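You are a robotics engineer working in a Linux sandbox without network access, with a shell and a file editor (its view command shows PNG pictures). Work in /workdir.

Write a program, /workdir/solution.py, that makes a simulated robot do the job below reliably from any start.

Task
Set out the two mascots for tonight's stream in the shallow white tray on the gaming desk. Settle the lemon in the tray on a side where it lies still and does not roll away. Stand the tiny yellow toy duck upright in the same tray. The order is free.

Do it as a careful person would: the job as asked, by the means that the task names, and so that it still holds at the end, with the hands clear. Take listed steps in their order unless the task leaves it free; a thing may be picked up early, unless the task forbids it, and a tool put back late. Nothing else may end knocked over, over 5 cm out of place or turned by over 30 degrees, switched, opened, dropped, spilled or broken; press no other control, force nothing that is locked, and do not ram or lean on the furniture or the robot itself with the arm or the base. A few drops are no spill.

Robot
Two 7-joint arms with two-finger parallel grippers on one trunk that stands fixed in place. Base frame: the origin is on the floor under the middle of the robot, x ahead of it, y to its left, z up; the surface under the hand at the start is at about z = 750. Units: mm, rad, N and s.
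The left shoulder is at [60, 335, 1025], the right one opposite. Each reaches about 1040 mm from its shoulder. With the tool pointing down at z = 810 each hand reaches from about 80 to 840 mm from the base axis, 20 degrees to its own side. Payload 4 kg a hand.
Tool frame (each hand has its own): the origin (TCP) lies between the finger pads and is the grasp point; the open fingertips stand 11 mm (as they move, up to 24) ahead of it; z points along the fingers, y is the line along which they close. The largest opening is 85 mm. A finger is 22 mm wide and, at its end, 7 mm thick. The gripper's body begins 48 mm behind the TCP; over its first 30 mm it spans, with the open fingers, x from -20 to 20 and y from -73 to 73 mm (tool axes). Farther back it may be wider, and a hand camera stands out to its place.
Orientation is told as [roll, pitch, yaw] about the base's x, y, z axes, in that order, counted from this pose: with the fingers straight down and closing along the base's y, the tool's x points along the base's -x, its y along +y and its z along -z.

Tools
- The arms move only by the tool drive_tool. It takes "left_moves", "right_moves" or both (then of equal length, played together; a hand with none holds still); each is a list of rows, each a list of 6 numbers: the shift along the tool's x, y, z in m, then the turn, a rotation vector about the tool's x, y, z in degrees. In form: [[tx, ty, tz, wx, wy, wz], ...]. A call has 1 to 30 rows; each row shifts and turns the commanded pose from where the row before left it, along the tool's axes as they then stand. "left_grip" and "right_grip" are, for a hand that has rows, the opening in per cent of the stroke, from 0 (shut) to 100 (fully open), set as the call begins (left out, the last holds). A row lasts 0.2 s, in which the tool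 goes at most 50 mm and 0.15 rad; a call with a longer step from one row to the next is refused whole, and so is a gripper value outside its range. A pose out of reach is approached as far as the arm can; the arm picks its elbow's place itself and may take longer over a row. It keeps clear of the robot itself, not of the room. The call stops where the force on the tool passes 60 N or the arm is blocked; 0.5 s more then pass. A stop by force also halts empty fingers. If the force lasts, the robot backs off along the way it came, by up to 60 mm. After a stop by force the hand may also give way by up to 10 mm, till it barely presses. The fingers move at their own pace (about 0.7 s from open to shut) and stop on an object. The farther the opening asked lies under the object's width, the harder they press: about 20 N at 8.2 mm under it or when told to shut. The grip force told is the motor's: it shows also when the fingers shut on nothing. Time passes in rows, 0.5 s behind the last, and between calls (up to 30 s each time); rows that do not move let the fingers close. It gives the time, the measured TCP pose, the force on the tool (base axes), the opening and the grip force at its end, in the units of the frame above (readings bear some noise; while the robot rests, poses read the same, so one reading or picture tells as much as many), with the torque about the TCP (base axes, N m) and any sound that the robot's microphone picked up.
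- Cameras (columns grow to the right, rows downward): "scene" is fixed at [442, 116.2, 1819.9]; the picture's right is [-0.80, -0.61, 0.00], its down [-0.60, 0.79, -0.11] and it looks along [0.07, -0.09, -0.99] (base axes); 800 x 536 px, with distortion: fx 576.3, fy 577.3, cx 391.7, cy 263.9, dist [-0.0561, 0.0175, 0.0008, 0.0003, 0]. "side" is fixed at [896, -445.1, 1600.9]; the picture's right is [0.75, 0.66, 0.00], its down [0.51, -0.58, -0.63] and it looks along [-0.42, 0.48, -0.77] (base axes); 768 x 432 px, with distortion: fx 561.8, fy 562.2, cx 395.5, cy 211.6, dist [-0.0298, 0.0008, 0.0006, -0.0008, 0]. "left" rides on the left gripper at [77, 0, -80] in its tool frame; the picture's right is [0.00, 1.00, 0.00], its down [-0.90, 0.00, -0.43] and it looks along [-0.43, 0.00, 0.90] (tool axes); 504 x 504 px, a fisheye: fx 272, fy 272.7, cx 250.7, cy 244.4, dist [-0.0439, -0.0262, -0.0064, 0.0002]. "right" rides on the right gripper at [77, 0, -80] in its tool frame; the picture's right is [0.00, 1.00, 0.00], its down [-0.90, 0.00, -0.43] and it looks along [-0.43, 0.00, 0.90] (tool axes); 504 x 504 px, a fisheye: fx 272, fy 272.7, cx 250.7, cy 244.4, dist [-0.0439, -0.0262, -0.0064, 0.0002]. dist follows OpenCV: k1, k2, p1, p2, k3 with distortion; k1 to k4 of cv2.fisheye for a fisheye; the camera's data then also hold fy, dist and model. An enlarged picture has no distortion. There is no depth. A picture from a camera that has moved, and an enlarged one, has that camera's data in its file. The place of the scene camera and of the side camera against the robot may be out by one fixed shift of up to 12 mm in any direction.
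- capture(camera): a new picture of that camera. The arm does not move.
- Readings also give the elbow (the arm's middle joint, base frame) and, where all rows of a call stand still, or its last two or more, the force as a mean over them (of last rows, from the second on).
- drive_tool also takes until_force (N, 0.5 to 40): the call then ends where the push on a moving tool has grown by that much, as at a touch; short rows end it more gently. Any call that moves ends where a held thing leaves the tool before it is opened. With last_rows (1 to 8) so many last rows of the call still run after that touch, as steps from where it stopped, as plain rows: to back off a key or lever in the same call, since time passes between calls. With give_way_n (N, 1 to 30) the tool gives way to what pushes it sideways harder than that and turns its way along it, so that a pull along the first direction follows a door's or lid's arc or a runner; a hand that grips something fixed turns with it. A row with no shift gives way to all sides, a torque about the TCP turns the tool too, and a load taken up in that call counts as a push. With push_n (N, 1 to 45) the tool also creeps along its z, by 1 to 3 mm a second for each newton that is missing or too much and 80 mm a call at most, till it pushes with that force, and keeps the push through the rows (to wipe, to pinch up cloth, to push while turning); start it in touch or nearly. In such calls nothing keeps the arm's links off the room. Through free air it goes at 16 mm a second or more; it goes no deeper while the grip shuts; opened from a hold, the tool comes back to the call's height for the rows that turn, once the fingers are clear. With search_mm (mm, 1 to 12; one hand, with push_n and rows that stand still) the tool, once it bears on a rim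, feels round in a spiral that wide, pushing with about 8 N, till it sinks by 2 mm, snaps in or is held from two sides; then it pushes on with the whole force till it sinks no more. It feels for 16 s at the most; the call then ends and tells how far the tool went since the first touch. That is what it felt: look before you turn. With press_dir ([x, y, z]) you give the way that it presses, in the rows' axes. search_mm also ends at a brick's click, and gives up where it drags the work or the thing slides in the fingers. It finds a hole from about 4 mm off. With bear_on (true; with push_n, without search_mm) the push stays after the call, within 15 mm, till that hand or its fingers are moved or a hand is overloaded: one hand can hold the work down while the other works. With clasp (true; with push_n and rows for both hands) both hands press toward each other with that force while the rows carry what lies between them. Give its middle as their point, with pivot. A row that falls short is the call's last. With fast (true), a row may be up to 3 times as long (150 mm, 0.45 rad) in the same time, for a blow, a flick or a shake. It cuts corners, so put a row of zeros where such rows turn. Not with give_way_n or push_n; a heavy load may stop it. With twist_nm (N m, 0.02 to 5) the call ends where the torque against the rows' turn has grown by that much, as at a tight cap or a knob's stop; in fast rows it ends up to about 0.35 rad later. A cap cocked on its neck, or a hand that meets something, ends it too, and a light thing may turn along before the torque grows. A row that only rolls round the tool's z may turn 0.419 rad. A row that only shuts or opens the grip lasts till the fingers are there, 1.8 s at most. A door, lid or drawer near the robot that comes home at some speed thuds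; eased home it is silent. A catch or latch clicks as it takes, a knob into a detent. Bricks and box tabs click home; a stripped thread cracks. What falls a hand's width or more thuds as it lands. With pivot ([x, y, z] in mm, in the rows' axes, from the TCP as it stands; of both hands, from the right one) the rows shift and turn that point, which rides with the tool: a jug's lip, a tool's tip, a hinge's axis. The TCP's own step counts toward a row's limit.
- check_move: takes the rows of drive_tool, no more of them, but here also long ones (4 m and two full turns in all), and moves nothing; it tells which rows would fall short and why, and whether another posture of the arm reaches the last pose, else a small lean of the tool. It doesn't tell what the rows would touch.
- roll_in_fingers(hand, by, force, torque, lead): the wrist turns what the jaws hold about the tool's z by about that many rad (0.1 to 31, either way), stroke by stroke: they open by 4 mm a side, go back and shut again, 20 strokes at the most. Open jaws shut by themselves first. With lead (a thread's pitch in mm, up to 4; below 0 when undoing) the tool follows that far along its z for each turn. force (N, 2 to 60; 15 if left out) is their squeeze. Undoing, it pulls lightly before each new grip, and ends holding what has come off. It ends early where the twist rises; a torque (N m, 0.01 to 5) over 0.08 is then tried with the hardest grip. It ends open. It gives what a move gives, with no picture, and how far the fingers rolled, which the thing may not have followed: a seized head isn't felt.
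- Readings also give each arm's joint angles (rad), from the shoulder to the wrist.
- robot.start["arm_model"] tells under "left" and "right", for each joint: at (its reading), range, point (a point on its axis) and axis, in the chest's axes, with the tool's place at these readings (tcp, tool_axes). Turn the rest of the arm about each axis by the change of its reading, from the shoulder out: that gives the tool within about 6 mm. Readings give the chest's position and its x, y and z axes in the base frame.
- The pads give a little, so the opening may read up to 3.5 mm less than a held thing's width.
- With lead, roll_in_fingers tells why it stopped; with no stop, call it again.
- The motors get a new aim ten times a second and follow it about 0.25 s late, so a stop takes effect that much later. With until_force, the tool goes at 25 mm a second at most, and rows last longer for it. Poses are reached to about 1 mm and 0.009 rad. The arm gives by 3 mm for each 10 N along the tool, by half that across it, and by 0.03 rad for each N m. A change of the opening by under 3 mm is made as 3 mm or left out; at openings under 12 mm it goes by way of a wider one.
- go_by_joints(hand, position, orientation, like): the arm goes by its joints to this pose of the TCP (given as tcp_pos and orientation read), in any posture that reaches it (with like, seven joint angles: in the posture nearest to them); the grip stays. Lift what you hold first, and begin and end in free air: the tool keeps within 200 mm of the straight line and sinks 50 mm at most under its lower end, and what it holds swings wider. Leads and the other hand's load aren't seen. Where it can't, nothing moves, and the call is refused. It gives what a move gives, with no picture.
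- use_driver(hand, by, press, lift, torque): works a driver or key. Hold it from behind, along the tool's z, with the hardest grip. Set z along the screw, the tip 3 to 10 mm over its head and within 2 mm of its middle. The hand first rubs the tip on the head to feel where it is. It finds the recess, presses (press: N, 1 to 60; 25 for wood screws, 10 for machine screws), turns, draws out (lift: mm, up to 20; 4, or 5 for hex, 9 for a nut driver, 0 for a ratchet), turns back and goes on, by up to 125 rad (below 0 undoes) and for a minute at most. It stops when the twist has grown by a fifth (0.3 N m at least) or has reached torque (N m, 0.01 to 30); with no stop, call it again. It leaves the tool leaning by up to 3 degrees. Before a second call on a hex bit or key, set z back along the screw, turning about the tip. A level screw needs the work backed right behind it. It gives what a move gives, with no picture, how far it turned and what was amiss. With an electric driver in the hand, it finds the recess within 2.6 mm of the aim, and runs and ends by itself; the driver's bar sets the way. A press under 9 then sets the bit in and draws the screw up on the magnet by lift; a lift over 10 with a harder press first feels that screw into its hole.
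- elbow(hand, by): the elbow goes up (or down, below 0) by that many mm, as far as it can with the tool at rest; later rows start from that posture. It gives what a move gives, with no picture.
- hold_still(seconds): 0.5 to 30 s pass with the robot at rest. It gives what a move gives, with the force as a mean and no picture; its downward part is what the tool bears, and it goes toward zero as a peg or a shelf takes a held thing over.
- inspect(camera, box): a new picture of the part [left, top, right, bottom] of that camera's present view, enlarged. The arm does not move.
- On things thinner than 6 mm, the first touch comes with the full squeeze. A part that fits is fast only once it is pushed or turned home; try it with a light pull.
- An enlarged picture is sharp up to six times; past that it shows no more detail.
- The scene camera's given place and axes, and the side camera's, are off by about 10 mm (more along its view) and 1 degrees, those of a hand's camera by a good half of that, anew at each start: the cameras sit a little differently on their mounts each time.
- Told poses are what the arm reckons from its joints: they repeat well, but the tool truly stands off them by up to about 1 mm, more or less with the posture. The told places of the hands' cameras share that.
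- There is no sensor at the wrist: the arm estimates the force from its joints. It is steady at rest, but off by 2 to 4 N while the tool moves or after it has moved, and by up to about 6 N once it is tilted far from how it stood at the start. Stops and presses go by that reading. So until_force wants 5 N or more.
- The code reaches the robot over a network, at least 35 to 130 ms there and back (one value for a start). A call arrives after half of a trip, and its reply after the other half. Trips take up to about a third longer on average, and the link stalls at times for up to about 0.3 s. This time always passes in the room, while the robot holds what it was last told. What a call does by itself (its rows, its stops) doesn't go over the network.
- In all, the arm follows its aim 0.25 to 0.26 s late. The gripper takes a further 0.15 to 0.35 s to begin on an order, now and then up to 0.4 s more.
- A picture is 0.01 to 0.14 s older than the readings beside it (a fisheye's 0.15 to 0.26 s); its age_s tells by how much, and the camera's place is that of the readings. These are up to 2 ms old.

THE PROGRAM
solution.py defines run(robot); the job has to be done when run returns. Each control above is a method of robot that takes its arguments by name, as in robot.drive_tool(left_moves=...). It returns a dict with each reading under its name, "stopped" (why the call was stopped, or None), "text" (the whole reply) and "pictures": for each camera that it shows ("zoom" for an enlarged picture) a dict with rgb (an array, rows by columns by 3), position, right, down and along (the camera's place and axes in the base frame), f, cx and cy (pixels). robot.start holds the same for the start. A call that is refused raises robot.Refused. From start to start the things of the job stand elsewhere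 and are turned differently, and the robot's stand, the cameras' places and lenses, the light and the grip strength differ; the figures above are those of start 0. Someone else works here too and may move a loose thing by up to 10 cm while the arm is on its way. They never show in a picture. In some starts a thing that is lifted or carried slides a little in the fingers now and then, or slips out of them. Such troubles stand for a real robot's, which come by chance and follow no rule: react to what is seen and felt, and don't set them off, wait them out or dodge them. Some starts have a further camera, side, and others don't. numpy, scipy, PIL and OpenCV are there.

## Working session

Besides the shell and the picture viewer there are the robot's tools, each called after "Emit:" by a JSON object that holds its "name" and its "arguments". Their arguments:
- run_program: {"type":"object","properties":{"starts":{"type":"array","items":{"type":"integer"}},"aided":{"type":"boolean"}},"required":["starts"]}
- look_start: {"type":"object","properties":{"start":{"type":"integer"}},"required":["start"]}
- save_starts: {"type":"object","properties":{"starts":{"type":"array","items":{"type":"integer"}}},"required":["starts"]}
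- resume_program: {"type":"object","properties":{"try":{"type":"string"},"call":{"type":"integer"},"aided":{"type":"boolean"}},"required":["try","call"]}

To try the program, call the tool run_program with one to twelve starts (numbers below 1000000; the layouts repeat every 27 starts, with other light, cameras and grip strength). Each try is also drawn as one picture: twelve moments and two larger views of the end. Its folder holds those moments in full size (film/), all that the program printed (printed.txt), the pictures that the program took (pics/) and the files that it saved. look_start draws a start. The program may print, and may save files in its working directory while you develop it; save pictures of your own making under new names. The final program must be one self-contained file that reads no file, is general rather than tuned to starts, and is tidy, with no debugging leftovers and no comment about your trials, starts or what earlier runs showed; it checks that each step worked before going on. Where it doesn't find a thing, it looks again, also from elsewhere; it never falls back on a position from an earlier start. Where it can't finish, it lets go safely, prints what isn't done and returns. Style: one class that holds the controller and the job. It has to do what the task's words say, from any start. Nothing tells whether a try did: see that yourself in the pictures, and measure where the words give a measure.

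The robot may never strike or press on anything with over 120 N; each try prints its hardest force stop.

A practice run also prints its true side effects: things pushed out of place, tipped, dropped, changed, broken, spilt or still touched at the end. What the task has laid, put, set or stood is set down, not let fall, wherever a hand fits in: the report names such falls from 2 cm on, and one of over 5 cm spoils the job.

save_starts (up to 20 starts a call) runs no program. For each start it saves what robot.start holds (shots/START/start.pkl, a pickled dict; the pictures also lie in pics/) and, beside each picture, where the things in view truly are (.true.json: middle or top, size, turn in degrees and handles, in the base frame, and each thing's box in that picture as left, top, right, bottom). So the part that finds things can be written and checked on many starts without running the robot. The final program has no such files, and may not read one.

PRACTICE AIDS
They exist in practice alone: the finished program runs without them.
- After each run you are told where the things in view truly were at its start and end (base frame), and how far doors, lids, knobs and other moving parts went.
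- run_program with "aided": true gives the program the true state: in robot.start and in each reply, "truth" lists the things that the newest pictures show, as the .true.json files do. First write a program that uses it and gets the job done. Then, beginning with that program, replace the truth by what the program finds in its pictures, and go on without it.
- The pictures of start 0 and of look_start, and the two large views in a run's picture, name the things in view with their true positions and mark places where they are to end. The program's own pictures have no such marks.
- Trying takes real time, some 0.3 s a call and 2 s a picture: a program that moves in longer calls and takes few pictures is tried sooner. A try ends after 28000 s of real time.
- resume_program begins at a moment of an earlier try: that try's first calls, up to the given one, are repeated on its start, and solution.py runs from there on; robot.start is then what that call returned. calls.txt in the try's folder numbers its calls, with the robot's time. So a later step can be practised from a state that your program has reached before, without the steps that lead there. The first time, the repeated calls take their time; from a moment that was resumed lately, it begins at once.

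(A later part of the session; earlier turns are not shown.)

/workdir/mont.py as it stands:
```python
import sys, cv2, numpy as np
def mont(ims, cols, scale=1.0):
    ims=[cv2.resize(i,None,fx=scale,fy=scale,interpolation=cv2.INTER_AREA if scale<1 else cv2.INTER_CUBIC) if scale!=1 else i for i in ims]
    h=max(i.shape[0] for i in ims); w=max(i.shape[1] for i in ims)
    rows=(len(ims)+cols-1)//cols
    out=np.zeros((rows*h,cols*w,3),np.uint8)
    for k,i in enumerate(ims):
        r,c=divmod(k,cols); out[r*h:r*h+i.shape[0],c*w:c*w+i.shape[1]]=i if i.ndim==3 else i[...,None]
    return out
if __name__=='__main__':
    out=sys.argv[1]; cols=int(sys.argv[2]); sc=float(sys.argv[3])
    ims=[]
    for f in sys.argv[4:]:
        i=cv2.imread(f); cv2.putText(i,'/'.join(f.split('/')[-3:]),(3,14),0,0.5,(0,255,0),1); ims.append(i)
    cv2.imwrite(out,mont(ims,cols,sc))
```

Emit:
{"name": "run_program", "arguments": {"starts": [1,2,4,5,6,7,8,9], "aided": true}}

```text
start 1: the program ran to its end; ended at 82 s after 91 calls; force stops 0; side effects: none; picture: runs/006_start1/film.png
truly, at the start (base frame, mm): lemon middle [447.0, -328.0, 778.0], turned 65.0 degrees; badge blanks tray top [390.0, -110.0, 753.0], turned -90.0 degrees; toy duck middle [771.0, 346.0, 862.0], turned -34.0 degrees; midi keyboard c three key middle [562.0, -320.0, 777.0], turned to -0.0 degrees (shut 0.0, open 4.0); midi keyboard c sharp three key middle [583.0, -331.0, 783.0], turned to -0.0 degrees (shut 0.0, open 4.0); midi keyboard d three key middle [557.0, -341.0, 777.0], turned to -0.0 degrees (shut 0.0, open 4.0); stream pad booth key middle [448.0, 121.0, 772.0], slid to -0.0 (shut 0.0, open 3.0); stream pad break key middle [446.0, 95.0, 772.0], slid to -0.0 (shut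 0.0, open 3.0); stream pad cam two key middle [422.0, 123.0, 772.0], slid to -0.0 (shut 0.0, open 3.0); stream pad chat key middle [420.0, 97.0, 772.0], slid to -0.0 (shut 0.0, open 3.0); stream pad desk key middle [450.0, 148.0, 772.0], slid to -0.0 (shut 0.0, open 3.0); stream pad end key middle [444.0, 68.0, 772.0], slid to -0.0 (shut 0.0, open 3.0); stream pad cam one key middle [424.0, 149.0, 772.0], slid to -0.0 (shut 0.0, open 3.0); stream pad ads key middle [418.0, 70.0, 772.0], slid to -0.0 (shut 0.0, open 3.0); midi keyboard d sharp three key middle [583.0, -350.0, 783.0], turned to -0.0 degrees (shut 0.0, open 4.0); stream pad intro key middle [452.0, 174.0, 772.0], slid to -0.0 (shut 0.0, open 3.0)
truly, at the end (base frame, mm): lemon middle [447.0, -328.0, 778.0], turned 65.0 degrees; badge blanks tray top [390.0, -110.0, 753.0], turned -90.0 degrees; toy duck middle [351.0, -115.0, 766.0], turned -87.0 degrees; badge blanks tray middle [390.0, -110.0, 756.0], turned -90.0 degrees; midi keyboard g three key middle [557.0, -399.0, 777.0], turned to -0.0 degrees (shut 0.0, open 4.0); midi keyboard a three key middle [557.0, -419.0, 777.0], turned to -0.0 degrees (shut 0.0, open 4.0); midi keyboard f three key middle [562.0, -378.0, 777.0], turned to -0.0 degrees (shut 0.0, open 4.0); midi keyboard e three key middle [562.0, -361.0, 777.0], turned to -0.0 degrees (shut 0.0, open 4.0); midi keyboard d three key middle [557.0, -341.0, 777.0], turned to -0.0 degrees (shut 0.0, open 4.0); stream pad ads key middle [418.0, 70.0, 772.0], slid to -0.0 (shut 0.0, open 3.0); midi keyboard b three key middle [562.0, -440.0, 777.0], turned to -0.0 degrees (shut 0.0, open 4.0); midi keyboard f sharp three key middle [583.0, -390.0, 783.0], turned to -0.0 degrees (shut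 0.0, open 4.0); midi keyboard g sharp three key middle [583.0, -409.0, 783.0], turned to -0.0 degrees (shut 0.0, open 4.0); midi keyboard c four key middle [562.0, -457.0, 777.0], turned to -0.0 degrees (shut 0.0, open 4.0); finger ring middle [365.0, -381.0, 752.0], turned -90.0 degrees; midi keyboard d sharp three key middle [583.0, -350.0, 783.0], turned to -0.0 degrees (shut 0.0, open 4.0)
truly, parts that move: midi keyboard c three key turns from 0 (shut) to 4 (open) degrees: -0 at the start, -0 to -0 on the way, -0 at the end; midi keyboard c sharp three key turns from 0 (shut) to 4 (open) degrees: -0 at the start, -0 to -0 on the way, -0 at the end; midi keyboard d three key turns from 0 (shut) to 4 (open) degrees: -0 at the start, -0 to -0 on the way, -0 at the end; stream pad booth key slides from 0 (shut) to 3 (open) mm: -0 at the start, -0 to -0 on the way, -0 at the end; stream pad break key slides from 0 (shut) to 3 (open) mm: -0 at the start, -0 to -0 on the way, -0 at the end; stream pad cam two key slides from 0 (shut) to 3 (open) mm: -0 at the start, -0 to -0 on the way, -0 at the end; stream pad chat key slides from 0 (shut) to 3 (open) mm: -0 at the start, -0 to -0 on the way, -0 at the end; stream pad desk key slides from 0 (shut) to 3 (open) mm: -0 at the start, -0 to -0 on the way, -0 at the end

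start 2: the program ran to its end; ended at 79 s after 91 calls; force stops 0; side effects: none; picture: runs/006_start2/film.png
truly, at the start (base frame, mm): lemon middle [405.0, -450.0, 778.0], turned 145.0 degrees; badge blanks tray top [340.0, -160.0, 753.0], turned -90.0 degrees; toy duck middle [743.0, 256.0, 862.0], turned 72.0 degrees; desk microphone middle [428.0, 355.0, 947.0], turned -28.0 degrees; midi keyboard c three key middle [512.0, -370.0, 777.0], turned to -0.0 degrees (shut 0.0, open 4.0); monitor mono key middle [535.0, 144.0, 790.0], slid to -0.0 (shut 0.0, open 3.0); midi keyboard d three key middle [507.0, -391.0, 777.0], turned to -0.0 degrees (shut 0.0, open 4.0); midi keyboard c sharp three key middle [533.0, -381.0, 783.0], turned to -0.0 degrees (shut 0.0, open 4.0); midi keyboard d sharp three key middle [533.0, -400.0, 783.0], turned to -0.0 degrees (shut 0.0, open 4.0); midi keyboard e three key middle [512.0, -411.0, 777.0], turned to -0.0 degrees (shut 0.0, open 4.0); headphone level knob middle [594.0, 151.0, 808.0], turned to 40.0 degrees (shut 0.0, open 270.0); stream pad desk key middle [400.0, 98.0, 772.0], slid to -0.0 (shut 0.0, open 3.0); stream pad booth key middle [398.0, 71.0, 772.0], slid to -0.0 (shut 0.0, open 3.0); stream pad intro key middle [402.0, 124.0, 772.0], slid to -0.0 (shut 0.0, open 3.0); midi keyboard f three key middle [512.0, -428.0, 777.0], turned to -0.0 degrees (shut 0.0, open 4.0); stream pad break key middle [396.0, 45.0, 772.0], slid to -0.0 (shut 0.0, open 3.0)
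truly, at the end (base frame, mm): lemon middle [375.0, -160.0, 781.0], turned 90.0 degrees; badge blanks tray top [340.0, -160.0, 753.0], turned -90.0 degrees; toy duck middle [303.0, -165.0, 766.0], turned 29.0 degrees; badge blanks tray middle [340.0, -160.0, 756.0], turned -90.0 degrees; midi keyboard g three key middle [507.0, -449.0, 777.0], turned to -0.0 degrees (shut 0.0, open 4.0); midi keyboard a three key middle [507.0, -469.0, 777.0], turned to -0.0 degrees (shut 0.0, open 4.0); midi keyboard f three key middle [512.0, -428.0, 777.0], turned to -0.0 degrees (shut 0.0, open 4.0); midi keyboard e three key middle [512.0, -411.0, 777.0], turned to -0.0 degrees (shut 0.0, open 4.0); midi keyboard d three key middle [507.0, -391.0, 777.0], turned to -0.0 degrees (shut 0.0, open 4.0); midi keyboard b three key middle [512.0, -490.0, 777.0], turned to -0.0 degrees (shut 0.0, open 4.0); stream pad ads key middle [368.0, 20.0, 772.0], slid to -0.0 (shut 0.0, open 3.0); midi keyboard f sharp three key middle [533.0, -440.0, 783.0], turned to -0.0 degrees (shut 0.0, open 4.0); midi keyboard g sharp three key middle [533.0, -459.0, 783.0], turned to -0.0 degrees (shut 0.0, open 4.0); midi keyboard d sharp three key middle [533.0, -400.0, 783.0], turned to -0.0 degrees (shut 0.0, open 4.0); midi keyboard c four key middle [512.0, -507.0, 777.0], turned to -0.0 degrees (shut 0.0, open 4.0); midi keyboard c three key middle [512.0, -370.0, 777.0], turned to -0.0 degrees (shut 0.0, open 4.0)
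truly, parts that move: midi keyboard c three key turns from 0 (shut) to 4 (open) degrees: -0 at the start, -0 to -0 on the way, -0 at the end; monitor mono key slides from 0 (shut) to 3 (open) mm: -0 at the start, -0 to -0 on the way, -0 at the end; midi keyboard d three key turns from 0 (shut) to 4 (open) degrees: -0 at the start, -0 to -0 on the way, -0 at the end; midi keyboard c sharp three key turns from 0 (shut) to 4 (open) degrees: -0 at the start, -0 to -0 on the way, -0 at the end; midi keyboard d sharp three key turns from 0 (shut) to 4 (open) degrees: -0 at the start, -0 to -0 on the way, -0 at the end; midi keyboard e three key turns from 0 (shut) to 4 (open) degrees: -0 at the start, -0 to -0 on the way, -0 at the end; headphone level knob turns from 0 (shut) to 270 (open) degrees: 40 at the start, 40 to 40 on the way, 40 at the end; stream pad desk key slides from 0 (shut) to 3 (open) mm: -0 at the start, -0 to -0 on the way, -0 at the end

start 4: the program ran to its end; ended at 82 s after 91 calls; force stops 0; side effects: none; picture: runs/006_start4/film.png
truly, at the start (base frame, mm): lemon middle [351.0, -408.0, 778.0], turned 164.0 degrees; badge blanks tray top [390.0, -210.0, 753.0], turned -90.0 degrees; toy duck middle [751.0, 251.0, 862.0], turned -3.0 degrees; desk microphone middle [478.0, 305.0, 947.0], turned -28.0 degrees; smoked glass jar middle [408.0, 180.0, 800.0], turned -90.0 degrees; stream pad live key middle [454.0, 100.0, 772.0], slid to -0.0 (shut 0.0, open 3.0); stream pad intro key middle [452.0, 74.0, 772.0], slid to -0.0 (shut 0.0, open 3.0); stream pad mute key middle [428.0, 102.0, 772.0], slid to -0.0 (shut 0.0, open 3.0); stream pad clip key middle [426.0, 76.0, 772.0], slid to -0.0 (shut 0.0, open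 3.0); stream pad desk key middle [450.0, 48.0, 772.0], slid to -0.0 (shut 0.0, open 3.0); stream pad cam one key middle [424.0, 49.0, 772.0], slid to -0.0 (shut 0.0, open 3.0); stream pad booth key middle [448.0, 21.0, 772.0], slid to -0.0 (shut 0.0, open 3.0); stream pad cam two key middle [422.0, 23.0, 772.0], slid to -0.0 (shut 0.0, open 3.0); badge blanks tray middle [390.0, -210.0, 756.0], turned -90.0 degrees; monitor mono key middle [585.0, 94.0, 790.0], slid to -0.0 (shut 0.0, open 3.0); midi keyboard c three key middle [562.0, -420.0, 777.0], turned to -0.0 degrees (shut 0.0, open 4.0)
truly, at the end (base frame, mm): lemon middle [426.0, -208.0, 781.0], turned 96.0 degrees; badge blanks tray top [390.0, -210.0, 753.0], turned -90.0 degrees; toy duck middle [349.0, -214.0, 766.0], turned -84.0 degrees; badge blanks tray middle [390.0, -210.0, 756.0], turned -90.0 degrees; midi keyboard g three key middle [557.0, -499.0, 777.0], turned to -0.0 degrees (shut 0.0, open 4.0); midi keyboard a three key middle [557.0, -519.0, 777.0], turned to -0.0 degrees (shut 0.0, open 4.0); midi keyboard f three key middle [562.0, -478.0, 777.0], turned to -0.0 degrees (shut 0.0, open 4.0); midi keyboard e three key middle [562.0, -461.0, 777.0], turned to -0.0 degrees (shut 0.0, open 4.0); midi keyboard d three key middle [557.0, -441.0, 777.0], turned to -0.0 degrees (shut 0.0, open 4.0); midi keyboard b three key middle [562.0, -540.0, 777.0], turned to -0.0 degrees (shut 0.0, open 4.0); stream pad ads key middle [418.0, -30.0, 772.0], slid to -0.0 (shut 0.0, open 3.0); midi keyboard f sharp three key middle [583.0, -490.0, 783.0], turned to -0.0 degrees (shut 0.0, open 4.0); midi keyboard g sharp three key middle [583.0, -509.0, 783.0], turned to -0.0 degrees (shut 0.0, open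 4.0); finger ring middle [365.0, -481.0, 752.0], turned -90.0 degrees; midi keyboard c four key middle [562.0, -557.0, 777.0], turned to -0.0 degrees (shut 0.0, open 4.0); midi keyboard d sharp three key middle [583.0, -450.0, 783.0], turned to -0.0 degrees (shut 0.0, open 4.0)
truly, parts that move: stream pad live key slides from 0 (shut) to 3 (open) mm: -0 at the start, -0 to -0 on the way, -0 at the end; stream pad intro key slides from 0 (shut) to 3 (open) mm: -0 at the start, -0 to -0 on the way, -0 at the end; stream pad mute key slides from 0 (shut) to 3 (open) mm: -0 at the start, -0 to -0 on the way, -0 at the end; stream pad clip key slides from 0 (shut) to 3 (open) mm: -0 at the start, -0 to -0 on the way, -0 at the end; stream pad desk key slides from 0 (shut) to 3 (open) mm: -0 at the start, -0 to -0 on the way, -0 at the end; stream pad cam one key slides from 0 (shut) to 3 (open) mm: -0 at the start, -0 to -0 on the way, -0 at the end; stream pad booth key slides from 0 (shut) to 3 (open) mm: -0 at the start, -0 to -0 on the way, -0 at the end; stream pad cam two key slides from 0 (shut) to 3 (open) mm: -0 at the start, -0 to -0 on the way, -0 at the end

start 5: the program ran to its end; ended at 110 s after 96 calls; force stops 0; side effects: none; picture: runs/006_start5/film.png
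truly, at the start (base frame, mm): lemon middle [374.0, -269.0, 778.0], turned 76.0 degrees; badge blanks tray top [340.0, -110.0, 753.0], turned -90.0 degrees; toy duck middle [713.0, 342.0, 862.0], turned -114.0 degrees; monitor volume knob middle [554.0, 262.0, 803.0], turned to 90.0 degrees (shut 0.0, open 270.0); desk microphone middle [428.0, 405.0, 947.0], turned -28.0 degrees; headphone level knob middle [594.0, 201.0, 808.0], turned to 40.0 degrees (shut 0.0, open 270.0); monitor mono key middle [535.0, 194.0, 790.0], slid to -0.0 (shut 0.0, open 3.0); monitor mute key middle [517.0, 322.0, 790.0], slid to -0.0 (shut 0.0, open 3.0); input trim knob middle [576.0, 332.0, 808.0], turned to 130.0 degrees (shut 0.0, open 270.0); monitor controller middle [575.0, 265.0, 781.0], turned -82.0 degrees; stream pad live key middle [404.0, 200.0, 772.0], slid to -0.0 (shut 0.0, open 3.0); stream pad intro key middle [402.0, 174.0, 772.0], slid to -0.0 (shut 0.0, open 3.0); smoked glass jar middle [358.0, 280.0, 800.0], turned -90.0 degrees; interface gain knob middle [680.0, 280.0, 829.0], turned to 0.0 degrees (shut 0.0, open 270.0); stream pad mute key middle [378.0, 202.0, 772.0], slid to -0.0 (shut 0.0, open 3.0); stream pad desk key middle [400.0, 148.0, 772.0], slid to -0.0 (shut 0.0, open 3.0)
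truly, at the end (base frame, mm): lemon middle [374.0, -269.0, 778.0], turned 76.0 degrees; badge blanks tray top [340.0, -110.0, 753.0], turned -90.0 degrees; toy duck middle [305.0, -114.0, 766.0], turned -143.0 degrees; badge blanks tray middle [340.0, -110.0, 756.0], turned -90.0 degrees; stream pad ads key middle [368.0, 70.0, 772.0], slid to -0.0 (shut 0.0, open 3.0); stream pad end key middle [394.0, 68.0, 772.0], slid to -0.0 (shut 0.0, open 3.0); stream pad chat key middle [370.0, 97.0, 772.0], slid to -0.0 (shut 0.0, open 3.0); stream pad break key middle [396.0, 95.0, 772.0], slid to -0.0 (shut 0.0, open 3.0); stream pad cam two key middle [372.0, 123.0, 772.0], slid to -0.0 (shut 0.0, open 3.0); stream key pad middle [358.0, 138.0, 758.0], turned -94.0 degrees; stream pad booth key middle [398.0, 121.0, 772.0], slid to -0.0 (shut 0.0, open 3.0); stream pad cam one key middle [374.0, 149.0, 772.0], slid to -0.0 (shut 0.0, open 3.0); stream pad desk key middle [400.0, 148.0, 772.0], slid to -0.0 (shut 0.0, open 3.0); stream pad clip key middle [376.0, 176.0, 772.0], slid to -0.0 (shut 0.0, open 3.0); finger ring middle [315.0, -381.0, 752.0], turned -90.0 degrees; stream pad intro key middle [402.0, 174.0, 772.0], slid to -0.0 (shut 0.0, open 3.0)
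truly, parts that move: monitor volume knob turns from 0 (shut) to 270 (open) degrees: 90 at the start, 90 to 90 on the way, 90 at the end; headphone level knob turns from 0 (shut) to 270 (open) degrees: 40 at the start, 40 to 40 on the way, 40 at the end; monitor mono key slides from 0 (shut) to 3 (open) mm: -0 at the start, -0 to -0 on the way, -0 at the end; monitor mute key slides from 0 (shut) to 3 (open) mm: -0 at the start, -0 to -0 on the way, -0 at the end; input trim knob turns from 0 (shut) to 270 (open) degrees: 130 at the start, 130 to 130 on the way, 130 at the end; stream pad live key slides from 0 (shut) to 3 (open) mm: -0 at the start, -0 to -0 on the way, -0 at the end; stream pad intro key slides from 0 (shut) to 3 (open) mm: -0 at the start, -0 to -0 on the way, -0 at the end; interface gain knob turns from 0 (shut) to 270 (open) degrees: 0 at the start, 0 to 0 on the way, 0 at the end

start 6: the program ran to its end; ended at 82 s after 91 calls; force stops 0; side effects: none; picture: runs/006_start6/film.png
truly, at the start (base frame, mm): lemon middle [333.0, -362.0, 778.0], turned 51.0 degrees; badge blanks tray top [340.0, -160.0, 753.0], turned -90.0 degrees; toy duck middle [694.0, 309.0, 862.0], turned -2.0 degrees; headphone level knob middle [594.0, 151.0, 808.0], turned to 40.0 degrees (shut 0.0, open 270.0); monitor volume knob middle [554.0, 212.0, 803.0], turned to 90.0 degrees (shut 0.0, open 270.0); monitor mono key middle [535.0, 144.0, 790.0], slid to -0.0 (shut 0.0, open 3.0); desk microphone middle [428.0, 355.0, 947.0], turned -28.0 degrees; input trim knob middle [576.0, 282.0, 808.0], turned to 130.0 degrees (shut 0.0, open 270.0); monitor mute key middle [517.0, 272.0, 790.0], slid to -0.0 (shut 0.0, open 3.0);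 interface gain knob middle [680.0, 230.0, 829.0], turned to 0.0 degrees (shut 0.0, open 270.0); midi keyboard c three key middle [512.0, -370.0, 777.0], turned to -0.0 degrees (shut 0.0, open 4.0); monitor controller middle [575.0, 215.0, 781.0], turned -82.0 degrees; midi keyboard c sharp three key middle [533.0, -381.0, 783.0], turned to -0.0 degrees (shut 0.0, open 4.0); midi keyboard d three key middle [507.0, -391.0, 777.0], turned to -0.0 degrees (shut 0.0, open 4.0); interface input key middle [681.0, 262.0, 833.0], slid to -0.0 (shut 0.0, open 3.0); midi keyboard d sharp three key middle [533.0, -400.0, 783.0], turned to -0.0 degrees (shut 0.0, open 4.0)
truly, at the end (base frame, mm): lemon middle [375.0, -161.0, 781.0], turned 93.0 degrees; badge blanks tray top [340.0, -160.0, 753.0], turned -90.0 degrees; toy duck middle [298.0, -162.0, 766.0], turned -84.0 degrees; badge blanks tray middle [340.0, -160.0, 756.0], turned -90.0 degrees; midi keyboard g three key middle [507.0, -449.0, 777.0], turned to -0.0 degrees (shut 0.0, open 4.0); midi keyboard a three key middle [507.0, -469.0, 777.0], turned to -0.0 degrees (shut 0.0, open 4.0); midi keyboard f three key middle [512.0, -428.0, 777.0], turned to -0.0 degrees (shut 0.0, open 4.0); midi keyboard e three key middle [512.0, -411.0, 777.0], turned to -0.0 degrees (shut 0.0, open 4.0); midi keyboard d three key middle [507.0, -391.0, 777.0], turned to -0.0 degrees (shut 0.0, open 4.0); stream pad ads key middle [368.0, 20.0, 772.0], slid to -0.0 (shut 0.0, open 3.0); midi keyboard b three key middle [512.0, -490.0, 777.0], turned to -0.0 degrees (shut 0.0, open 4.0); midi keyboard f sharp three key middle [533.0, -440.0, 783.0], turned to -0.0 degrees (shut 0.0, open 4.0); midi keyboard g sharp three key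 middle [533.0, -459.0, 783.0], turned to -0.0 degrees (shut 0.0, open 4.0); finger ring middle [315.0, -431.0, 752.0], turned -90.0 degrees; midi keyboard c four key middle [512.0, -507.0, 777.0], turned to -0.0 degrees (shut 0.0, open 4.0); midi keyboard d sharp three key middle [533.0, -400.0, 783.0], turned to -0.0 degrees (shut 0.0, open 4.0)
truly, parts that move: headphone level knob turns from 0 (shut) to 270 (open) degrees: 40 at the start, 40 to 40 on the way, 40 at the end; monitor volume knob turns from 0 (shut) to 270 (open) degrees: 90 at the start, 90 to 90 on the way, 90 at the end; monitor mono key slides from 0 (shut) to 3 (open) mm: -0 at the start, -0 to -0 on the way, -0 at the end; input trim knob turns from 0 (shut) to 270 (open) degrees: 130 at the start, 130 to 130 on the way, 130 at the end; monitor mute key slides from 0 (shut) to 3 (open) mm: -0 at the start, -0 to -0 on the way, -0 at the end; interface gain knob turns from 0 (shut) to 270 (open) degrees: 0 at the start, 0 to 0 on the way, 0 at the end; midi keyboard c three key turns from 0 (shut) to 4 (open) degrees: -0 at the start, -0 to -0 on the way, -0 at the end; midi keyboard c sharp three key turns from 0 (shut) to 4 (open) degrees: -0 at the start, -0 to -0 on the way, -0 at the end

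start 7: the program ran to its end; ended at 80 s after 91 calls; force stops 0; side effects: duck tipped; picture: runs/006_start7/film.png
truly, at the start (base frame, mm): lemon middle [279.0, -280.0, 778.0], turned 25.0 degrees; badge blanks tray top [340.0, -110.0, 753.0], turned -90.0 degrees; toy duck middle [737.0, 301.0, 862.0], turned -61.0 degrees; headphone level knob middle [594.0, 201.0, 808.0], turned to 40.0 degrees (shut 0.0, open 270.0); monitor mono key middle [535.0, 194.0, 790.0], slid to -0.0 (shut 0.0, open 3.0); monitor volume knob middle [554.0, 262.0, 803.0], turned to 90.0 degrees (shut 0.0, open 270.0); midi keyboard c three key middle [512.0, -320.0, 777.0], turned to -0.0 degrees (shut 0.0, open 4.0); midi keyboard c sharp three key middle [533.0, -331.0, 783.0], turned to -0.0 degrees (shut 0.0, open 4.0); midi keyboard d three key middle [507.0, -341.0, 777.0], turned to -0.0 degrees (shut 0.0, open 4.0); midi keyboard d sharp three key middle [533.0, -350.0, 783.0], turned to -0.0 degrees (shut 0.0, open 4.0); stream pad desk key middle [400.0, 148.0, 772.0], slid to -0.0 (shut 0.0, open 3.0); stream pad intro key middle [402.0, 174.0, 772.0], slid to -0.0 (shut 0.0, open 3.0); stream pad booth key middle [398.0, 121.0, 772.0], slid to -0.0 (shut 0.0, open 3.0); midi keyboard e three key middle [512.0, -361.0, 777.0], turned to -0.0 degrees (shut 0.0, open 4.0); monitor controller middle [575.0, 265.0, 781.0], turned -82.0 degrees; stream pad live key middle [404.0, 200.0, 772.0], slid to -0.0 (shut 0.0, open 3.0)
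truly, at the end (base frame, mm): lemon middle [279.0, -280.0, 778.0], turned 25.0 degrees; badge blanks tray top [340.0, -110.0, 753.0], turned -90.0 degrees; toy duck middle [276.0, -146.0, 760.0], turned -161.0 degrees; badge blanks tray middle [340.0, -110.0, 756.0], turned -90.0 degrees; midi keyboard g three key middle [507.0, -399.0, 777.0], turned to -0.0 degrees (shut 0.0, open 4.0); midi keyboard a three key middle [507.0, -419.0, 777.0], turned to -0.0 degrees (shut 0.0, open 4.0); midi keyboard f three key middle [512.0, -378.0, 777.0], turned to -0.0 degrees (shut 0.0, open 4.0); midi keyboard e three key middle [512.0, -361.0, 777.0], turned to -0.0 degrees (shut 0.0, open 4.0); midi keyboard d three key middle [507.0, -341.0, 777.0], turned to -0.0 degrees (shut 0.0, open 4.0); stream pad ads key middle [368.0, 70.0, 772.0], slid to -0.0 (shut 0.0, open 3.0); midi keyboard b three key middle [512.0, -440.0, 777.0], turned to -0.0 degrees (shut 0.0, open 4.0); midi keyboard f sharp three key middle [533.0, -390.0, 783.0], turned to -0.0 degrees (shut 0.0, open 4.0); midi keyboard g sharp three key middle [533.0, -409.0, 783.0], turned to -0.0 degrees (shut 0.0, open 4.0); finger ring middle [315.0, -381.0, 752.0], turned -90.0 degrees; midi keyboard c four key middle [512.0, -457.0, 777.0], turned to -0.0 degrees (shut 0.0, open 4.0); midi keyboard a sharp three key middle [533.0, -429.0, 783.0], turned to -0.0 degrees (shut 0.0, open 4.0)
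truly, parts that move: headphone level knob turns from 0 (shut) to 270 (open) degrees: 40 at the start, 40 to 40 on the way, 40 at the end; monitor mono key slides from 0 (shut) to 3 (open) mm: -0 at the start, -0 to -0 on the way, -0 at the end; monitor volume knob turns from 0 (shut) to 270 (open) degrees: 90 at the start, 90 to 90 on the way, 90 at the end; midi keyboard c three key turns from 0 (shut) to 4 (open) degrees: -0 at the start, -0 to -0 on the way, -0 at the end; midi keyboard c sharp three key turns from 0 (shut) to 4 (open) degrees: -0 at the start, -0 to -0 on the way, -0 at the end; midi keyboard d three key turns from 0 (shut) to 4 (open) degrees: -0 at the start, -0 to -0 on the way, -0 at the end; midi keyboard d sharp three key turns from 0 (shut) to 4 (open) degrees: -0 at the start, -0 to -0 on the way, -0 at the end; stream pad desk key slides from 0 (shut) to 3 (open) mm: -0 at the start, -0 to -0 on the way, -0 at the end

start 8: the program ran to its end; ended at 96 s after 93 calls; force stops 0; side effects: duck tipped; picture: runs/006_start8/film.png
truly, at the start (base frame, mm): lemon middle [285.0, -349.0, 778.0], turned -177.0 degrees; badge blanks tray top [290.0, -160.0, 753.0], turned -90.0 degrees; toy duck middle [681.0, 261.0, 862.0], turned 172.0 degrees; headphone level knob middle [544.0, 151.0, 808.0], turned to 40.0 degrees (shut 0.0, open 270.0); monitor mono key middle [485.0, 144.0, 790.0], slid to -0.0 (shut 0.0, open 3.0); monitor volume knob middle [504.0, 212.0, 803.0], turned to 90.0 degrees (shut 0.0, open 270.0); stream pad desk key middle [350.0, 98.0, 772.0], slid to -0.0 (shut 0.0, open 3.0); stream pad booth key middle [348.0, 71.0, 772.0], slid to -0.0 (shut 0.0, open 3.0); stream pad intro key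 middle [352.0, 124.0, 772.0], slid to -0.0 (shut 0.0, open 3.0); stream pad break key middle [346.0, 45.0, 772.0], slid to -0.0 (shut 0.0, open 3.0); midi keyboard c sharp three key middle [483.0, -381.0, 783.0], turned to -0.0 degrees (shut 0.0, open 4.0); midi keyboard c three key middle [462.0, -370.0, 777.0], turned to -0.0 degrees (shut 0.0, open 4.0); stream pad live key middle [354.0, 150.0, 772.0], slid to -0.0 (shut 0.0, open 3.0); stream pad end key middle [344.0, 18.0, 772.0], slid to -0.0 (shut 0.0, open 3.0); stream pad cam one key middle [324.0, 99.0, 772.0], slid to -0.0 (shut 0.0, open 3.0); midi keyboard d sharp three key middle [483.0, -400.0, 783.0], turned to -0.0 degrees (shut 0.0, open 4.0)
truly, at the end (base frame, mm): lemon middle [322.0, -160.0, 781.0], turned 96.0 degrees; badge blanks tray top [290.0, -161.0, 753.0], turned -90.0 degrees; toy duck middle [298.0, -196.0, 760.0], turned 147.0 degrees; badge blanks tray middle [290.0, -161.0, 756.0], turned -90.0 degrees; midi keyboard g three key middle [457.0, -449.0, 777.0], turned to -0.0 degrees (shut 0.0, open 4.0); midi keyboard a three key middle [457.0, -469.0, 777.0], turned to -0.0 degrees (shut 0.0, open 4.0); midi keyboard f three key middle [462.0, -428.0, 777.0], turned to -0.0 degrees (shut 0.0, open 4.0); stream pad ads key middle [318.0, 20.0, 772.0], slid to -0.0 (shut 0.0, open 3.0); midi keyboard e three key middle [462.0, -411.0, 777.0], turned to -0.0 degrees (shut 0.0, open 4.0); midi keyboard d three key middle [457.0, -390.0, 777.0], turned to -0.0 degrees (shut 0.0, open 4.0); midi keyboard b three key middle [462.0, -490.0, 777.0], turned to -0.0 degrees (shut 0.0, open 4.0); midi keyboard f sharp three key middle [483.0, -439.0, 783.0], turned to -0.0 degrees (shut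 0.0, open 4.0); midi keyboard g sharp three key middle [483.0, -459.0, 783.0], turned to -0.0 degrees (shut 0.0, open 4.0); midi keyboard c four key middle [462.0, -507.0, 777.0], turned to -0.0 degrees (shut 0.0, open 4.0); finger ring middle [265.0, -431.0, 752.0], turned -90.0 degrees; midi keyboard a sharp three key middle [483.0, -479.0, 783.0], turned to -0.0 degrees (shut 0.0, open 4.0)
truly, parts that move: headphone level knob turns from 0 (shut) to 270 (open) degrees: 40 at the start, 40 to 40 on the way, 40 at the end; monitor mono key slides from 0 (shut) to 3 (open) mm: -0 at the start, -0 to -0 on the way, -0 at the end; monitor volume knob turns from 0 (shut) to 270 (open) degrees: 90 at the start, 90 to 90 on the way, 90 at the end; stream pad desk key slides from 0 (shut) to 3 (open) mm: -0 at the start, -0 to -0 on the way, -0 at the end; stream pad booth key slides from 0 (shut) to 3 (open) mm: -0 at the start, -0 to -0 on the way, -0 at the end; stream pad intro key slides from 0 (shut) to 3 (open) mm: -0 at the start, -0 to -0 on the way, -0 at the end; stream pad break key slides from 0 (shut) to 3 (open) mm: -0 at the start, -0 to -0 on the way, -0 at the end; midi keyboard c sharp three key turns from 0 (shut) to 4 (open) degrees: -0 at the start, -0 to -0 on the way, -0 at the end

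start 9: the program ran to its end; ended at 72 s after 92 calls; force stops 0; side effects: none; picture: runs/006_start9/film.png
truly, at the start (base frame, mm): lemon middle [361.0, -388.0, 778.0], turned 121.0 degrees; badge blanks tray top [340.0, -210.0, 753.0], turned -90.0 degrees; toy duck middle [739.0, 181.0, 862.0], turned 7.0 degrees; headphone level knob middle [594.0, 101.0, 808.0], turned to 40.0 degrees (shut 0.0, open 270.0); monitor mono key middle [535.0, 94.0, 790.0], slid to -0.0 (shut 0.0, open 3.0); monitor volume knob middle [554.0, 162.0, 803.0], turned to 90.0 degrees (shut 0.0, open 270.0); laptop undo key middle [602.0, -82.0, 774.0], slid to -0.0 (shut 0.0, open 3.0); interface gain knob middle [680.0, 180.0, 829.0], turned to 0.0 degrees (shut 0.0, open 270.0); stream pad booth key middle [398.0, 21.0, 772.0], slid to -0.0 (shut 0.0, open 3.0); stream pad desk key middle [400.0, 48.0, 772.0], slid to -0.0 (shut 0.0, open 3.0); stream pad break key middle [396.0, -5.0, 772.0], slid to -0.0 (shut 0.0, open 3.0); midi keyboard c three key middle [512.0, -420.0, 777.0], turned to -0.0 degrees (shut 0.0, open 4.0); midi keyboard d three key middle [507.0, -441.0, 777.0], turned to -0.0 degrees (shut 0.0, open 4.0); midi keyboard c sharp three key middle [533.0, -431.0, 783.0], turned to -0.0 degrees (shut 0.0, open 4.0); monitor controller middle [575.0, 165.0, 781.0], turned -82.0 degrees; stream pad intro key middle [402.0, 74.0, 772.0], slid to -0.0 (shut 0.0, open 3.0)
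truly, at the end (base frame, mm): lemon middle [355.0, -290.0, 781.0], turned 110.0 degrees; badge blanks tray top [340.0, -210.0, 753.0], turned -90.0 degrees; toy duck middle [301.0, -214.0, 766.0], turned -22.0 degrees; badge blanks tray middle [340.0, -210.0, 756.0], turned -90.0 degrees; midi keyboard g three key middle [507.0, -499.0, 777.0], turned to -0.0 degrees (shut 0.0, open 4.0); midi keyboard a three key middle [507.0, -519.0, 777.0], turned to -0.0 degrees (shut 0.0, open 4.0); midi keyboard f three key middle [512.0, -478.0, 777.0], turned to -0.0 degrees (shut 0.0, open 4.0); midi keyboard e three key middle [512.0, -461.0, 777.0], turned to -0.0 degrees (shut 0.0, open 4.0); midi keyboard d three key middle [507.0, -441.0, 777.0], turned to -0.0 degrees (shut 0.0, open 4.0); midi keyboard b three key middle [512.0, -540.0, 777.0], turned to -0.0 degrees (shut 0.0, open 4.0); stream pad ads key middle [368.0, -30.0, 772.0], slid to -0.0 (shut 0.0, open 3.0); midi keyboard f sharp three key middle [533.0, -490.0, 783.0], turned to -0.0 degrees (shut 0.0, open 4.0); midi keyboard g sharp three key middle [533.0, -509.0, 783.0], turned to -0.0 degrees (shut 0.0, open 4.0); finger ring middle [315.0, -481.0, 752.0], turned -90.0 degrees; midi keyboard c four key middle [512.0, -557.0, 777.0], turned to -0.0 degrees (shut 0.0, open 4.0); midi keyboard a sharp three key middle [533.0, -529.0, 783.0], turned to -0.0 degrees (shut 0.0, open 4.0)
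truly, parts that move: headphone level knob turns from 0 (shut) to 270 (open) degrees: 40 at the start, 40 to 40 on the way, 40 at the end; monitor mono key slides from 0 (shut) to 3 (open) mm: -0 at the start, -0 to -0 on the way, -0 at the end; monitor volume knob turns from 0 (shut) to 270 (open) degrees: 90 at the start, 90 to 90 on the way, 90 at the end; laptop undo key slides from 0 (shut) to 3 (open) mm: -0 at the start, -0 to -0 on the way, -0 at the end; interface gain knob turns from 0 (shut) to 270 (open) degrees: 0 at the start, 0 to 0 on the way, 0 at the end; stream pad booth key slides from 0 (shut) to 3 (open) mm: -0 at the start, -0 to -0 on the way, -0 at the end; stream pad desk key slides from 0 (shut) to 3 (open) mm: -0 at the start, -0 to -0 on the way, -0 at the end; stream pad break key slides from 0 (shut) to 3 (open) mm: -0 at the start, -0 to -0 on the way, -0 at the end
```

```bash
cd /workdir; for n in 1 5 7 8 9 4; do echo "== $n"; grep -E "rel (over2|gripped|lifted|carr|down|open|low|near2|at)|STOP" runs/006_start$n/log.txt | grep -v "force on the tool changed" | cut -c1-230 | sed 's/\.0,/,/g; s/  */ /g; s/ True//' | awk 'length<120 || /STOP/' | cut -c1-170; done
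```

```text
== 1
STOP stopped in row 7 (right hand): the arm was blocked (hand on the other arm); the commanded pose is now the measured one turn about the tool's z of: [2.094, -5.934]
 rel over2 36.4 [-248.8 -228. 158.5] [447, -328, 778.0] 65.0 0 75.1 0.0
 rel gripped 39.7 [-248.8 -228. 158.5] [447, -328, 778.0] 65.0 0 0.0 17.9
 rel lifted 40.5 [-248.8 -228. 158.5] [447, -328, 778.0] 65.0 0 0.0 17.7
 rel carried 43.9 [-216.2 22.6 33.7] [447, -328, 778.0] 65.0 0 0.0 18.0
 rel down 47.5 [-218.2 21.6 2.3] [447, -328, 778.0] 65.0 0 0.0 17.8
 rel open 49.1 [-218.6 21.3 1.9] [447, -328, 778.0] 65.0 0 75.1 0.0
 rel near2 59.4 [ 3.4 -1.3 49.8] [764, 317, 862.0] -31.0 0 42.4 0.0
 rel at 63.1 [ 2.5 0.1 15.5] [764, 317, 862.0] -31.0 0 42.4 0.1
 rel gripped 65.1 [ 2.6 -2.1 15.9] [765, 315, 862.0] -31.0 0 17.2 21.6
 rel lifted 66.2 [ 1.9 -1.3 15.9] [750, 308, 878.0] -31.0 1 17.2 21.9
 rel carry1 68.2 [ 5.5 -1.5 13.9] [645, 171, 877.0] -34.0 5 16.9 22.0
 rel carry2 72.2 [ 5.4 -2.1 13.8] [352, -114, 837.0] -89.0 10 16.9 22.1
 rel low 76.5 [ 5. -0.7 13.5] [348, -113, 776.0] -89.0 10 16.9 22.4
 rel down 79.8 [ 5.1 -1.2 13.8] [348, -113, 767.0] -89.0 10 16.9 22.1
 rel open 81.0 [ 2.7 -1.7 16.7] [351, -115, 766.0] -87.0 0 38.5 0.1
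== 5
STOP stopped in row 7 (right hand): the arm was blocked; the commanded pose is now the measured one , 1306.1]
STOP stopped in row 3 (left hand): the arm was blocked (hand on the other arm); the commanded pose is now the measured one joints allow a turn about the tool's z of: [2.2
 rel over2 38.6 [-220.3 -114.8 153.7] [374, -269, 778.0] 76.0 0 75.2 0.1
 rel gripped 41.8 [-220.3 -114.8 153.7] [374, -269, 778.0] 76.0 0 0.0 20.0
 rel lifted 42.6 [-220.4 -114.8 153.7] [374, -269, 778.0] 76.0 0 0.0 19.9
 rel carried 43.4 [-220.3 -114.8 153.7] [374, -269, 778.0] 76.0 0 0.0 20.1
 rel down 82.8 [-220.3 -114.8 153.7] [374, -269, 778.0] 76.0 0 0.0 19.9
 rel open 84.5 [-220.3 -114.8 153.7] [374, -269, 778.0] 76.0 0 74.9 0.1
 rel near2 90.6 [ 2.4 2.1 52.2] [713, 342, 862.0] -114.0 0 43.0 0.0
 rel at 93.5 [ 2.8 -0.7 16.6] [713, 342, 862.0] -114.0 0 43.0 0.1
 rel gripped 95.5 [ 0.4 -0.1 18.1] [715, 344, 863.0] -93.0 5 17.5 26.1
 rel lifted 96.7 [ 0.2 0.2 18.1] [701, 335, 876.0] -91.0 5 17.1 26.1
 rel carry1 98.9 [ 0.7 -0.3 18.1] [598, 175, 878.0] -92.0 5 17.1 25.8
 rel carry2 102.9 [ 0.4 -0.5 18.8] [309, -115, 834.0] -145.0 4 17.1 25.9
 rel low 104.1 [-0.1 -0. 18.6] [305, -115, 775.0] -145.0 5 17.1 26.3
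 rel down 107.5 [-0.2 0.3 18.9] [305, -114, 767.0] -144.0 5 17.1 25.8
 rel open 108.7 [ 0.3 0.2 19.6] [305, -114, 766.0] -143.0 0 38.1 0.0
== 7
STOP stopped in row 7 (right hand): the arm was blocked (hand on the other arm); the commanded pose is now the measured one turn about the tool's z of: [2.269, -6.283]
 rel over2 35.1 [-142.2 -176.7 109.1] [279, -280, 778.0] 25.0 0 75.3 0.0
 rel gripped 38.4 [-138.4 -175.1 109. ] [279, -280, 778.0] 25.0 0 0.0 26.3
 rel lifted 39.2 [-136.6 -174.8 109.4] [279, -280, 778.0] 25.0 0 0.0 26.8
 rel carried 42.7 [-168.9 -96.5 35.9] [279, -280, 778.0] 25.0 0 0.0 27.2
 rel down 46.5 [-170.7 -95.7 1. ] [279, -280, 778.0] 25.0 0 0.0 26.6
 rel open 48.3 [-170.7 -95.7 1. ] [279, -280, 778.0] 25.0 0 74.8 0.0
 rel near2 56.7 [ 2.9 -0.9 52. ] [713, 338, 862.0] -63.0 0 42.4 0.0
 rel at 59.5 [ 2.5 1. 16. ] [713, 338, 862.0] -63.0 0 42.4 0.1
 rel gripped 61.5 [ 2.7 0.1 15.7] [713, 337, 862.0] -63.0 0 18.1 32.5
 rel lifted 62.6 [ 2.8 -0.3 15.4] [697, 330, 878.0] -63.0 1 18.1 32.4
 rel carry1 64.8 [ 2.7 -0.3 15.5] [596, 174, 878.0] -63.0 1 18.1 33.0
STOP stopped in row 17 (left hand): the held thing left the tool; the commanded pose is now the measured one 6.2, -661.1, 1183.0]
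 rel carry2 69.5 [ 59.8 -28.7 68.8] [278, -133, 761.0] 84.0 114 0.0 25.0
 rel low 72.9 [ 19.1 -39.6 23.4] [276, -145, 760.0] -156.0 96 0.0 25.1
 rel down 77.2 [ 12.8 -39.7 14.1] [276, -145, 760.0] -156.0 96 0.0 22.4
 rel open 78.6 [ 13.3 -41. 13.7] [276, -146, 760.0] -161.0 96 38.1 0.0
== 8
 rel over2 37.7 [ 0.9 0.7 60. ] [285, -349, 778.0] -177.0 0 74.8 0.1
 rel gripped 43.2 [-0.5 0.3 5.6] [285, -348, 778.0] -177.0 0 54.0 23.3
 rel lifted 44.3 [0.5 0.5 5.5] [285, -349, 807.0] -177.0 1 54.0 23.3
 rel carried 47.6 [1. 0.7 7.5] [326, -158, 806.0] 96.0 6 53.2 21.1
 rel down 50.5 [ 1.6 -0. 6.7] [325, -159, 782.0] 95.0 6 53.2 21.6
 rel open 52.1 [ 1.6 -2. 7.7] [323, -159, 781.0] 95.0 2 75.3 0.1
 rel near2 60.6 [ 2.1 0.9 51.5] [681, 261, 862.0] 172.0 0 42.3 0.1
 rel at 63.8 [ 2.4 0.2 15.6] [681, 261, 862.0] 172.0 0 42.3 0.1
 rel gripped 65.8 [ 1.1 1.4 17.1] [682, 263, 862.0] 152.0 2 17.1 23.7
 rel lifted 67.2 [ 1.1 2. 17.7] [667, 256, 877.0] 152.0 2 17.1 24.1
 rel carry1 69.6 [-0.1 1.1 17. ] [547, 126, 878.0] 152.0 2 17.1 23.9
 rel carry2 74.3 [43.7 -2.3 76.6] [255, -165, 764.0] 140.0 70 14.8 1.7
STOP stopped in row 1 (left hand): the held thing left the tool; the commanded pose is now the measured one right_elbow: [160, -686.2, 1225.7]
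 rel low 75.2 [ 3.8 -11.9 110.2] [298, -196, 760.0] 146.0 90 0.0 19.3
 rel down 92.8 [-40.3 -13.6 51.3] [298, -196, 760.0] 146.0 90 0.0 14.1
 rel open 94.3 [-40.4 -13.7 51.2] [298, -196, 760.0] 147.0 90 38.1 0.1
== 9
 rel over2 31.0 [-0.4 -0.7 60.8] [361, -388, 778.0] 121.0 0 75.3 0.0
 rel gripped 36.4 [-0. -0.7 5.6] [360, -389, 778.0] 121.0 2 54.0 19.8
 rel lifted 37.4 [ 0.1 -1. 6. ] [360, -388, 807.0] 121.0 2 54.0 20.7
 rel carried 39.6 [-0.7 -0.5 5.3] [368, -284, 807.0] 103.0 2 54.0 20.6
 rel down 42.9 [-0.6 -0.7 5.5] [365, -282, 805.0] 102.0 3 54.0 20.6
 rel open 44.2 [ -6.5 -12.4 29.4] [355, -290, 781.0] 110.0 26 74.8 0.3
 rel near2 52.7 [-6.3 76.3 56.3] [712, 254, 862.0] 32.0 0 42.9 0.0
 rel at 55.8 [ 3.1 -0.9 15.5] [712, 254, 862.0] 32.0 0 42.9 0.0
 rel gripped 57.5 [ 3. -0.9 15.6] [712, 254, 862.0] 32.0 0 25.7 20.8
 rel lifted 58.7 [ 3. -0.8 15.7] [697, 245, 878.0] 32.0 0 25.7 20.4
 rel carry1 60.9 [ 2.6 -1. 15.6] [596, 72, 876.0] 31.0 0 25.7 21.1
 rel carry2 65.0 [ 2.9 -1.2 15.2] [305, -213, 837.0] -22.0 1 25.7 20.7
 rel low 66.1 [ 3.2 -1.2 15.8] [300, -213, 775.0] -22.0 0 25.7 20.5
 rel down 69.8 [ 2.5 -1. 15.7] [301, -214, 766.0] -22.0 0 25.7 20.9
 rel open 71.0 [ 2.7 -1.1 15.6] [301, -214, 766.0] -22.0 0 38.3 0.0
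== 4
 rel over2 37.7 [-0.2 0.2 59.7] [351, -408, 778.0] 164.0 0 75.2 0.0
 rel gripped 43.4 [-0.5 -0.2 5.7] [351, -408, 778.0] 164.0 0 53.6 28.2
 rel lifted 44.5 [-0.4 0.2 5.9] [351, -408, 807.0] 163.0 0 53.6 27.7
 rel carried 47.4 [-0.1 0.5 6.9] [425, -210, 806.0] 96.0 5 52.4 26.1
 rel down 50.6 [-0.8 -0.2 6.7] [425, -211, 782.0] 95.0 5 52.4 26.4
 rel open 51.9 [2.2 0.8 7.7] [426, -208, 781.0] 96.0 11 75.2 0.0
 rel near2 61.3 [ 2.3 -0.1 50.8] [751, 251, 862.0] -3.0 0 42.4 0.2
 rel at 64.6 [ 2.9 0.6 15.7] [751, 251, 862.0] -3.0 0 42.4 0.0
 rel gripped 66.5 [ 1.8 -2.1 15.9] [753, 249, 863.0] -24.0 4 17.6 29.0
 rel lifted 68.0 [ 1.9 -2.2 16. ] [738, 241, 878.0] -24.0 4 17.6 28.7
 rel carry1 70.5 [ 2.4 -1.4 15.3] [646, 72, 878.0] -26.0 4 17.6 28.8
 rel carry2 74.6 [ 3.8 -2.7 14.6] [354, -215, 835.0] -85.0 2 17.2 29.0
 rel low 76.0 [ 3.9 -2. 15.2] [349, -214, 776.0] -85.0 2 17.2 28.8
 rel down 79.5 [ 4.3 -2.3 15. ] [349, -214, 766.0] -85.0 1 17.2 28.6
 rel open 80.9 [ 4.3 -2.4 14.9] [349, -214, 766.0] -84.0 0 38.4 0.1
```

```bash
cd /workdir; sed 's/  */ /g' runs/006_start1/log.txt | grep -v -E "rel|zoom" | head -14 | cut -c1-150; echo; sed 's/  */ /g' runs/006_start9/log.txt | grep -A7 "rel lifted" | head -8| cut -c1-200; echo;  sed 's/  */ /g' runs/006_start8/log.txt | grep -A12 "rel carry1" | cut -c1-200; cd /workdir; python3 mont.py v/a.png 3 0.6 runs/006_start1/film/0[1-5]* runs/006_start9/film/06*
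```

```text
right -> [390. -62.3 835. ] err [-0.7 -0.4 -1. ] 0.16 q [0.332, 0.618, -0.504, 1.871, 0.415, 0.759, 0.504] elb [290.0, -257.2, 1370.0] F [-0.9, 0.1, 0
right -> [ 342.3 -110. 835. ] err [ 0.4 0.3 -0.2] 0.2 q [0.01, 0.658, -0.939, 2.075, 0.763, 0.799, 1.721] elb [313.0, -336.1, 1360.9] F [0.5, 0.5, 0.2
right -> [ 193.2 -110. 847.3] err [-0.1 -0.5 0.5] 0.19 q [1.194, 0.422, -0.6, 2.529, 1.187, 0.82, 0.291] elb [128.0, -175.1, 1409.8] F [0.4, 0.0, 1.0]
right -> [ 450. -390. 950.] err [-244.6 267.7 -96.9] 50.75 q [0.66, 0.904, -1.496, 2.527, 1.223, 1.497, 0.04] elb [324.9, -139.1, 1289.8] F [-0.2, -0.
left -> [450. -30. 950.] err [ 0. 0.6 -0.7] 0.24 q [0.63, 0.527, -0.269, 1.51, 0.29, 1.005, 2.318] elb [233.0, 210.9, 1388.9] F [1.3, 0.0, 0.0] w 85.3
left -> [ 342.3 -110. 835. ] err [0.2 0.5 0.4] 0.2 q [0.857, 0.737, -0.236, 1.522, 0.202, 0.904, 1.979] elb [248.0, 121.1, 1337.9] F [0.1, 0.0, -0.2] 
left -> [366.1 -68.7 835. ] err [ 0.2 -1.7 -0.7] 0.16 q [0.595, 0.761, -0.538, 1.587, 0.463, 0.92, 2.894] elb [301.9, 174.1, 1331.8] F [1.0, 1.2, -1.0
STOP stopped in row 7 (right hand): the arm was blocked (hand on the other arm); the commanded pose is now the measured one turn about the tool's z of
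chest position: [-0.1, 0.0, 1024.9]
chest axes: [[1.0, 0.0002, -0.0001], [-0.0002, 1.0, -0.0001], [0.0001, 0.0001, 1.0]]
stops so far: 1
stopped in row 7 (right hand): the arm was blocked (hand on the other arm); the commanded pose is now the measured one
left -> [157. -1.3 846.4] err [41.3 -7.5 1.4] 8.4 q [2.042, 0.442, 0.681, 2.375, 0.644, 0.195, 1.497] elb [-17.0, 164.2, 1404.1] F [1.0, 0.3, 0.9] w 4
left -> [450. -30. 950.] err [ 0.7 0.4 -0.6] 0.34 q [0.874, 0.506, 0.119, 1.522, 0.045, 0.974, 2.515] elb [195.1, 176.9, 1393.1] F [0.8, -0.4, -0.8] w

 rel lifted 37.4 [ 0.1 -1. 6. ] [360.0, -388.0, 807.0] 121.0 2 54.0 20.7 True
right -> [ 375. -210. 813.] err [ -6.7 -73.2 -0.7] 12.88 q [0.922, 1.66, 2.142, 2.297, -1.243, 2.053, -3.058] elb [324.9, -6.1, 981.9] F [1.2, 0.6, -0.4] w 54.0 20.6 []
 rel carried 39.6 [-0.7 -0.5 5.3] [368.0, -284.0, 807.0] 103.0 2 54.0 20.6 True
right -> [ 375. -210. 795.] err [ -6.6 -73.5 17.4] 12.94 q [0.922, 1.658, 2.142, 2.297, -1.243, 2.051, -3.058] elb [325.0, -6.0, 983.0] F [1.2, 0.7, -0.4] w 54.0 20.4 []
right -> [ 375. -210. 780.] err [ -9.5 -71.3 30.5] 12.39 q [0.925, 1.658, 2.138, 2.309, -1.243, 2.053, -3.06] elb [324.0, -5.0, 983.2] F [1.5, 0.8, -0.6] w 54.0 20.6 []
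 rel down 42.9 [-0.6 -0.7 5.5] [365.0, -282.0, 805.0] 102.0 3 54.0 20.6 True
grip 88 74.8 0.3 [1.4, 0.5, 0.7] None
 rel open 44.2 [ -6.5 -12.4 29.4] [355.0, -290.0, 781.0] 110.0 26 74.8 0.3 True

 rel carry1 69.6 [-0.1 1.1 17. ] [547.0, 126.0, 878.0] 152.0 2 17.1 23.9 True
left -> [ 250. -160. 850.] err [-1.2 0.9 1.8] 0.35 q [1.756, 0.63, 0.368, 1.962, 0.895, 0.394, 1.288] elb [20.0, 83.0, 1362.9] F [1.2, 3.9, -1.3] w 14.8 1.7 []
 rel carry2 74.3 [43.7 -2.3 76.6] [255.0, -165.0, 764.0] 140.0 70 14.8 1.7 True
zoom left [203, 135, 288, 220] (504, 504, 3) 1465.8 282.8 635.3
STOP stopped in row 1 (left hand): the held thing left the tool; the commanded pose is now the measured one right_elbow: [160.0, -686.2, 1225.7]
left joints allow a turn about the tool's z of: [2.094, 0.0]
chest position: [-0.0, 0.1, 1024.8]
chest axes: [[1.0, 0.0, 0.0], [0.0, 1.0, 0.0], [0.0, 0.0, 1.0]]
stopped in row 1 (left hand): the held thing left the tool; the commanded pose is now the measured one
left -> [ 245. -160. 790.] err [ 3.9 0.9 62.4] 0.42 q [1.754, 0.628, 0.367, 1.962, 0.894, 0.394, 1.29] elb [20.0, 83.8, 1364.0] F [1.7, 3.9, -1.1] w 0.0 19.3 []
 rel low 75.2 [ 3.8 -11.9 110.2] [298.0, -196.0, 760.0] 146.0 90 0.0 19.3 True
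STOP stopped in row 18 (left hand): the force on the tool changed by as much as was asked; the commanded pose now lies on the row's line, as far along as the tool got 
left -> [ 245. -160. 775.] err [1.9 2.3 4.1] 0.54 q [1.653, 0.785, 0.209, 1.974, 1.337, 0.4, 0.791] elb [40.8, 32.1, 1320.9] F [0.3, 2.5, 2.6] w 0.0 14.1 []
```

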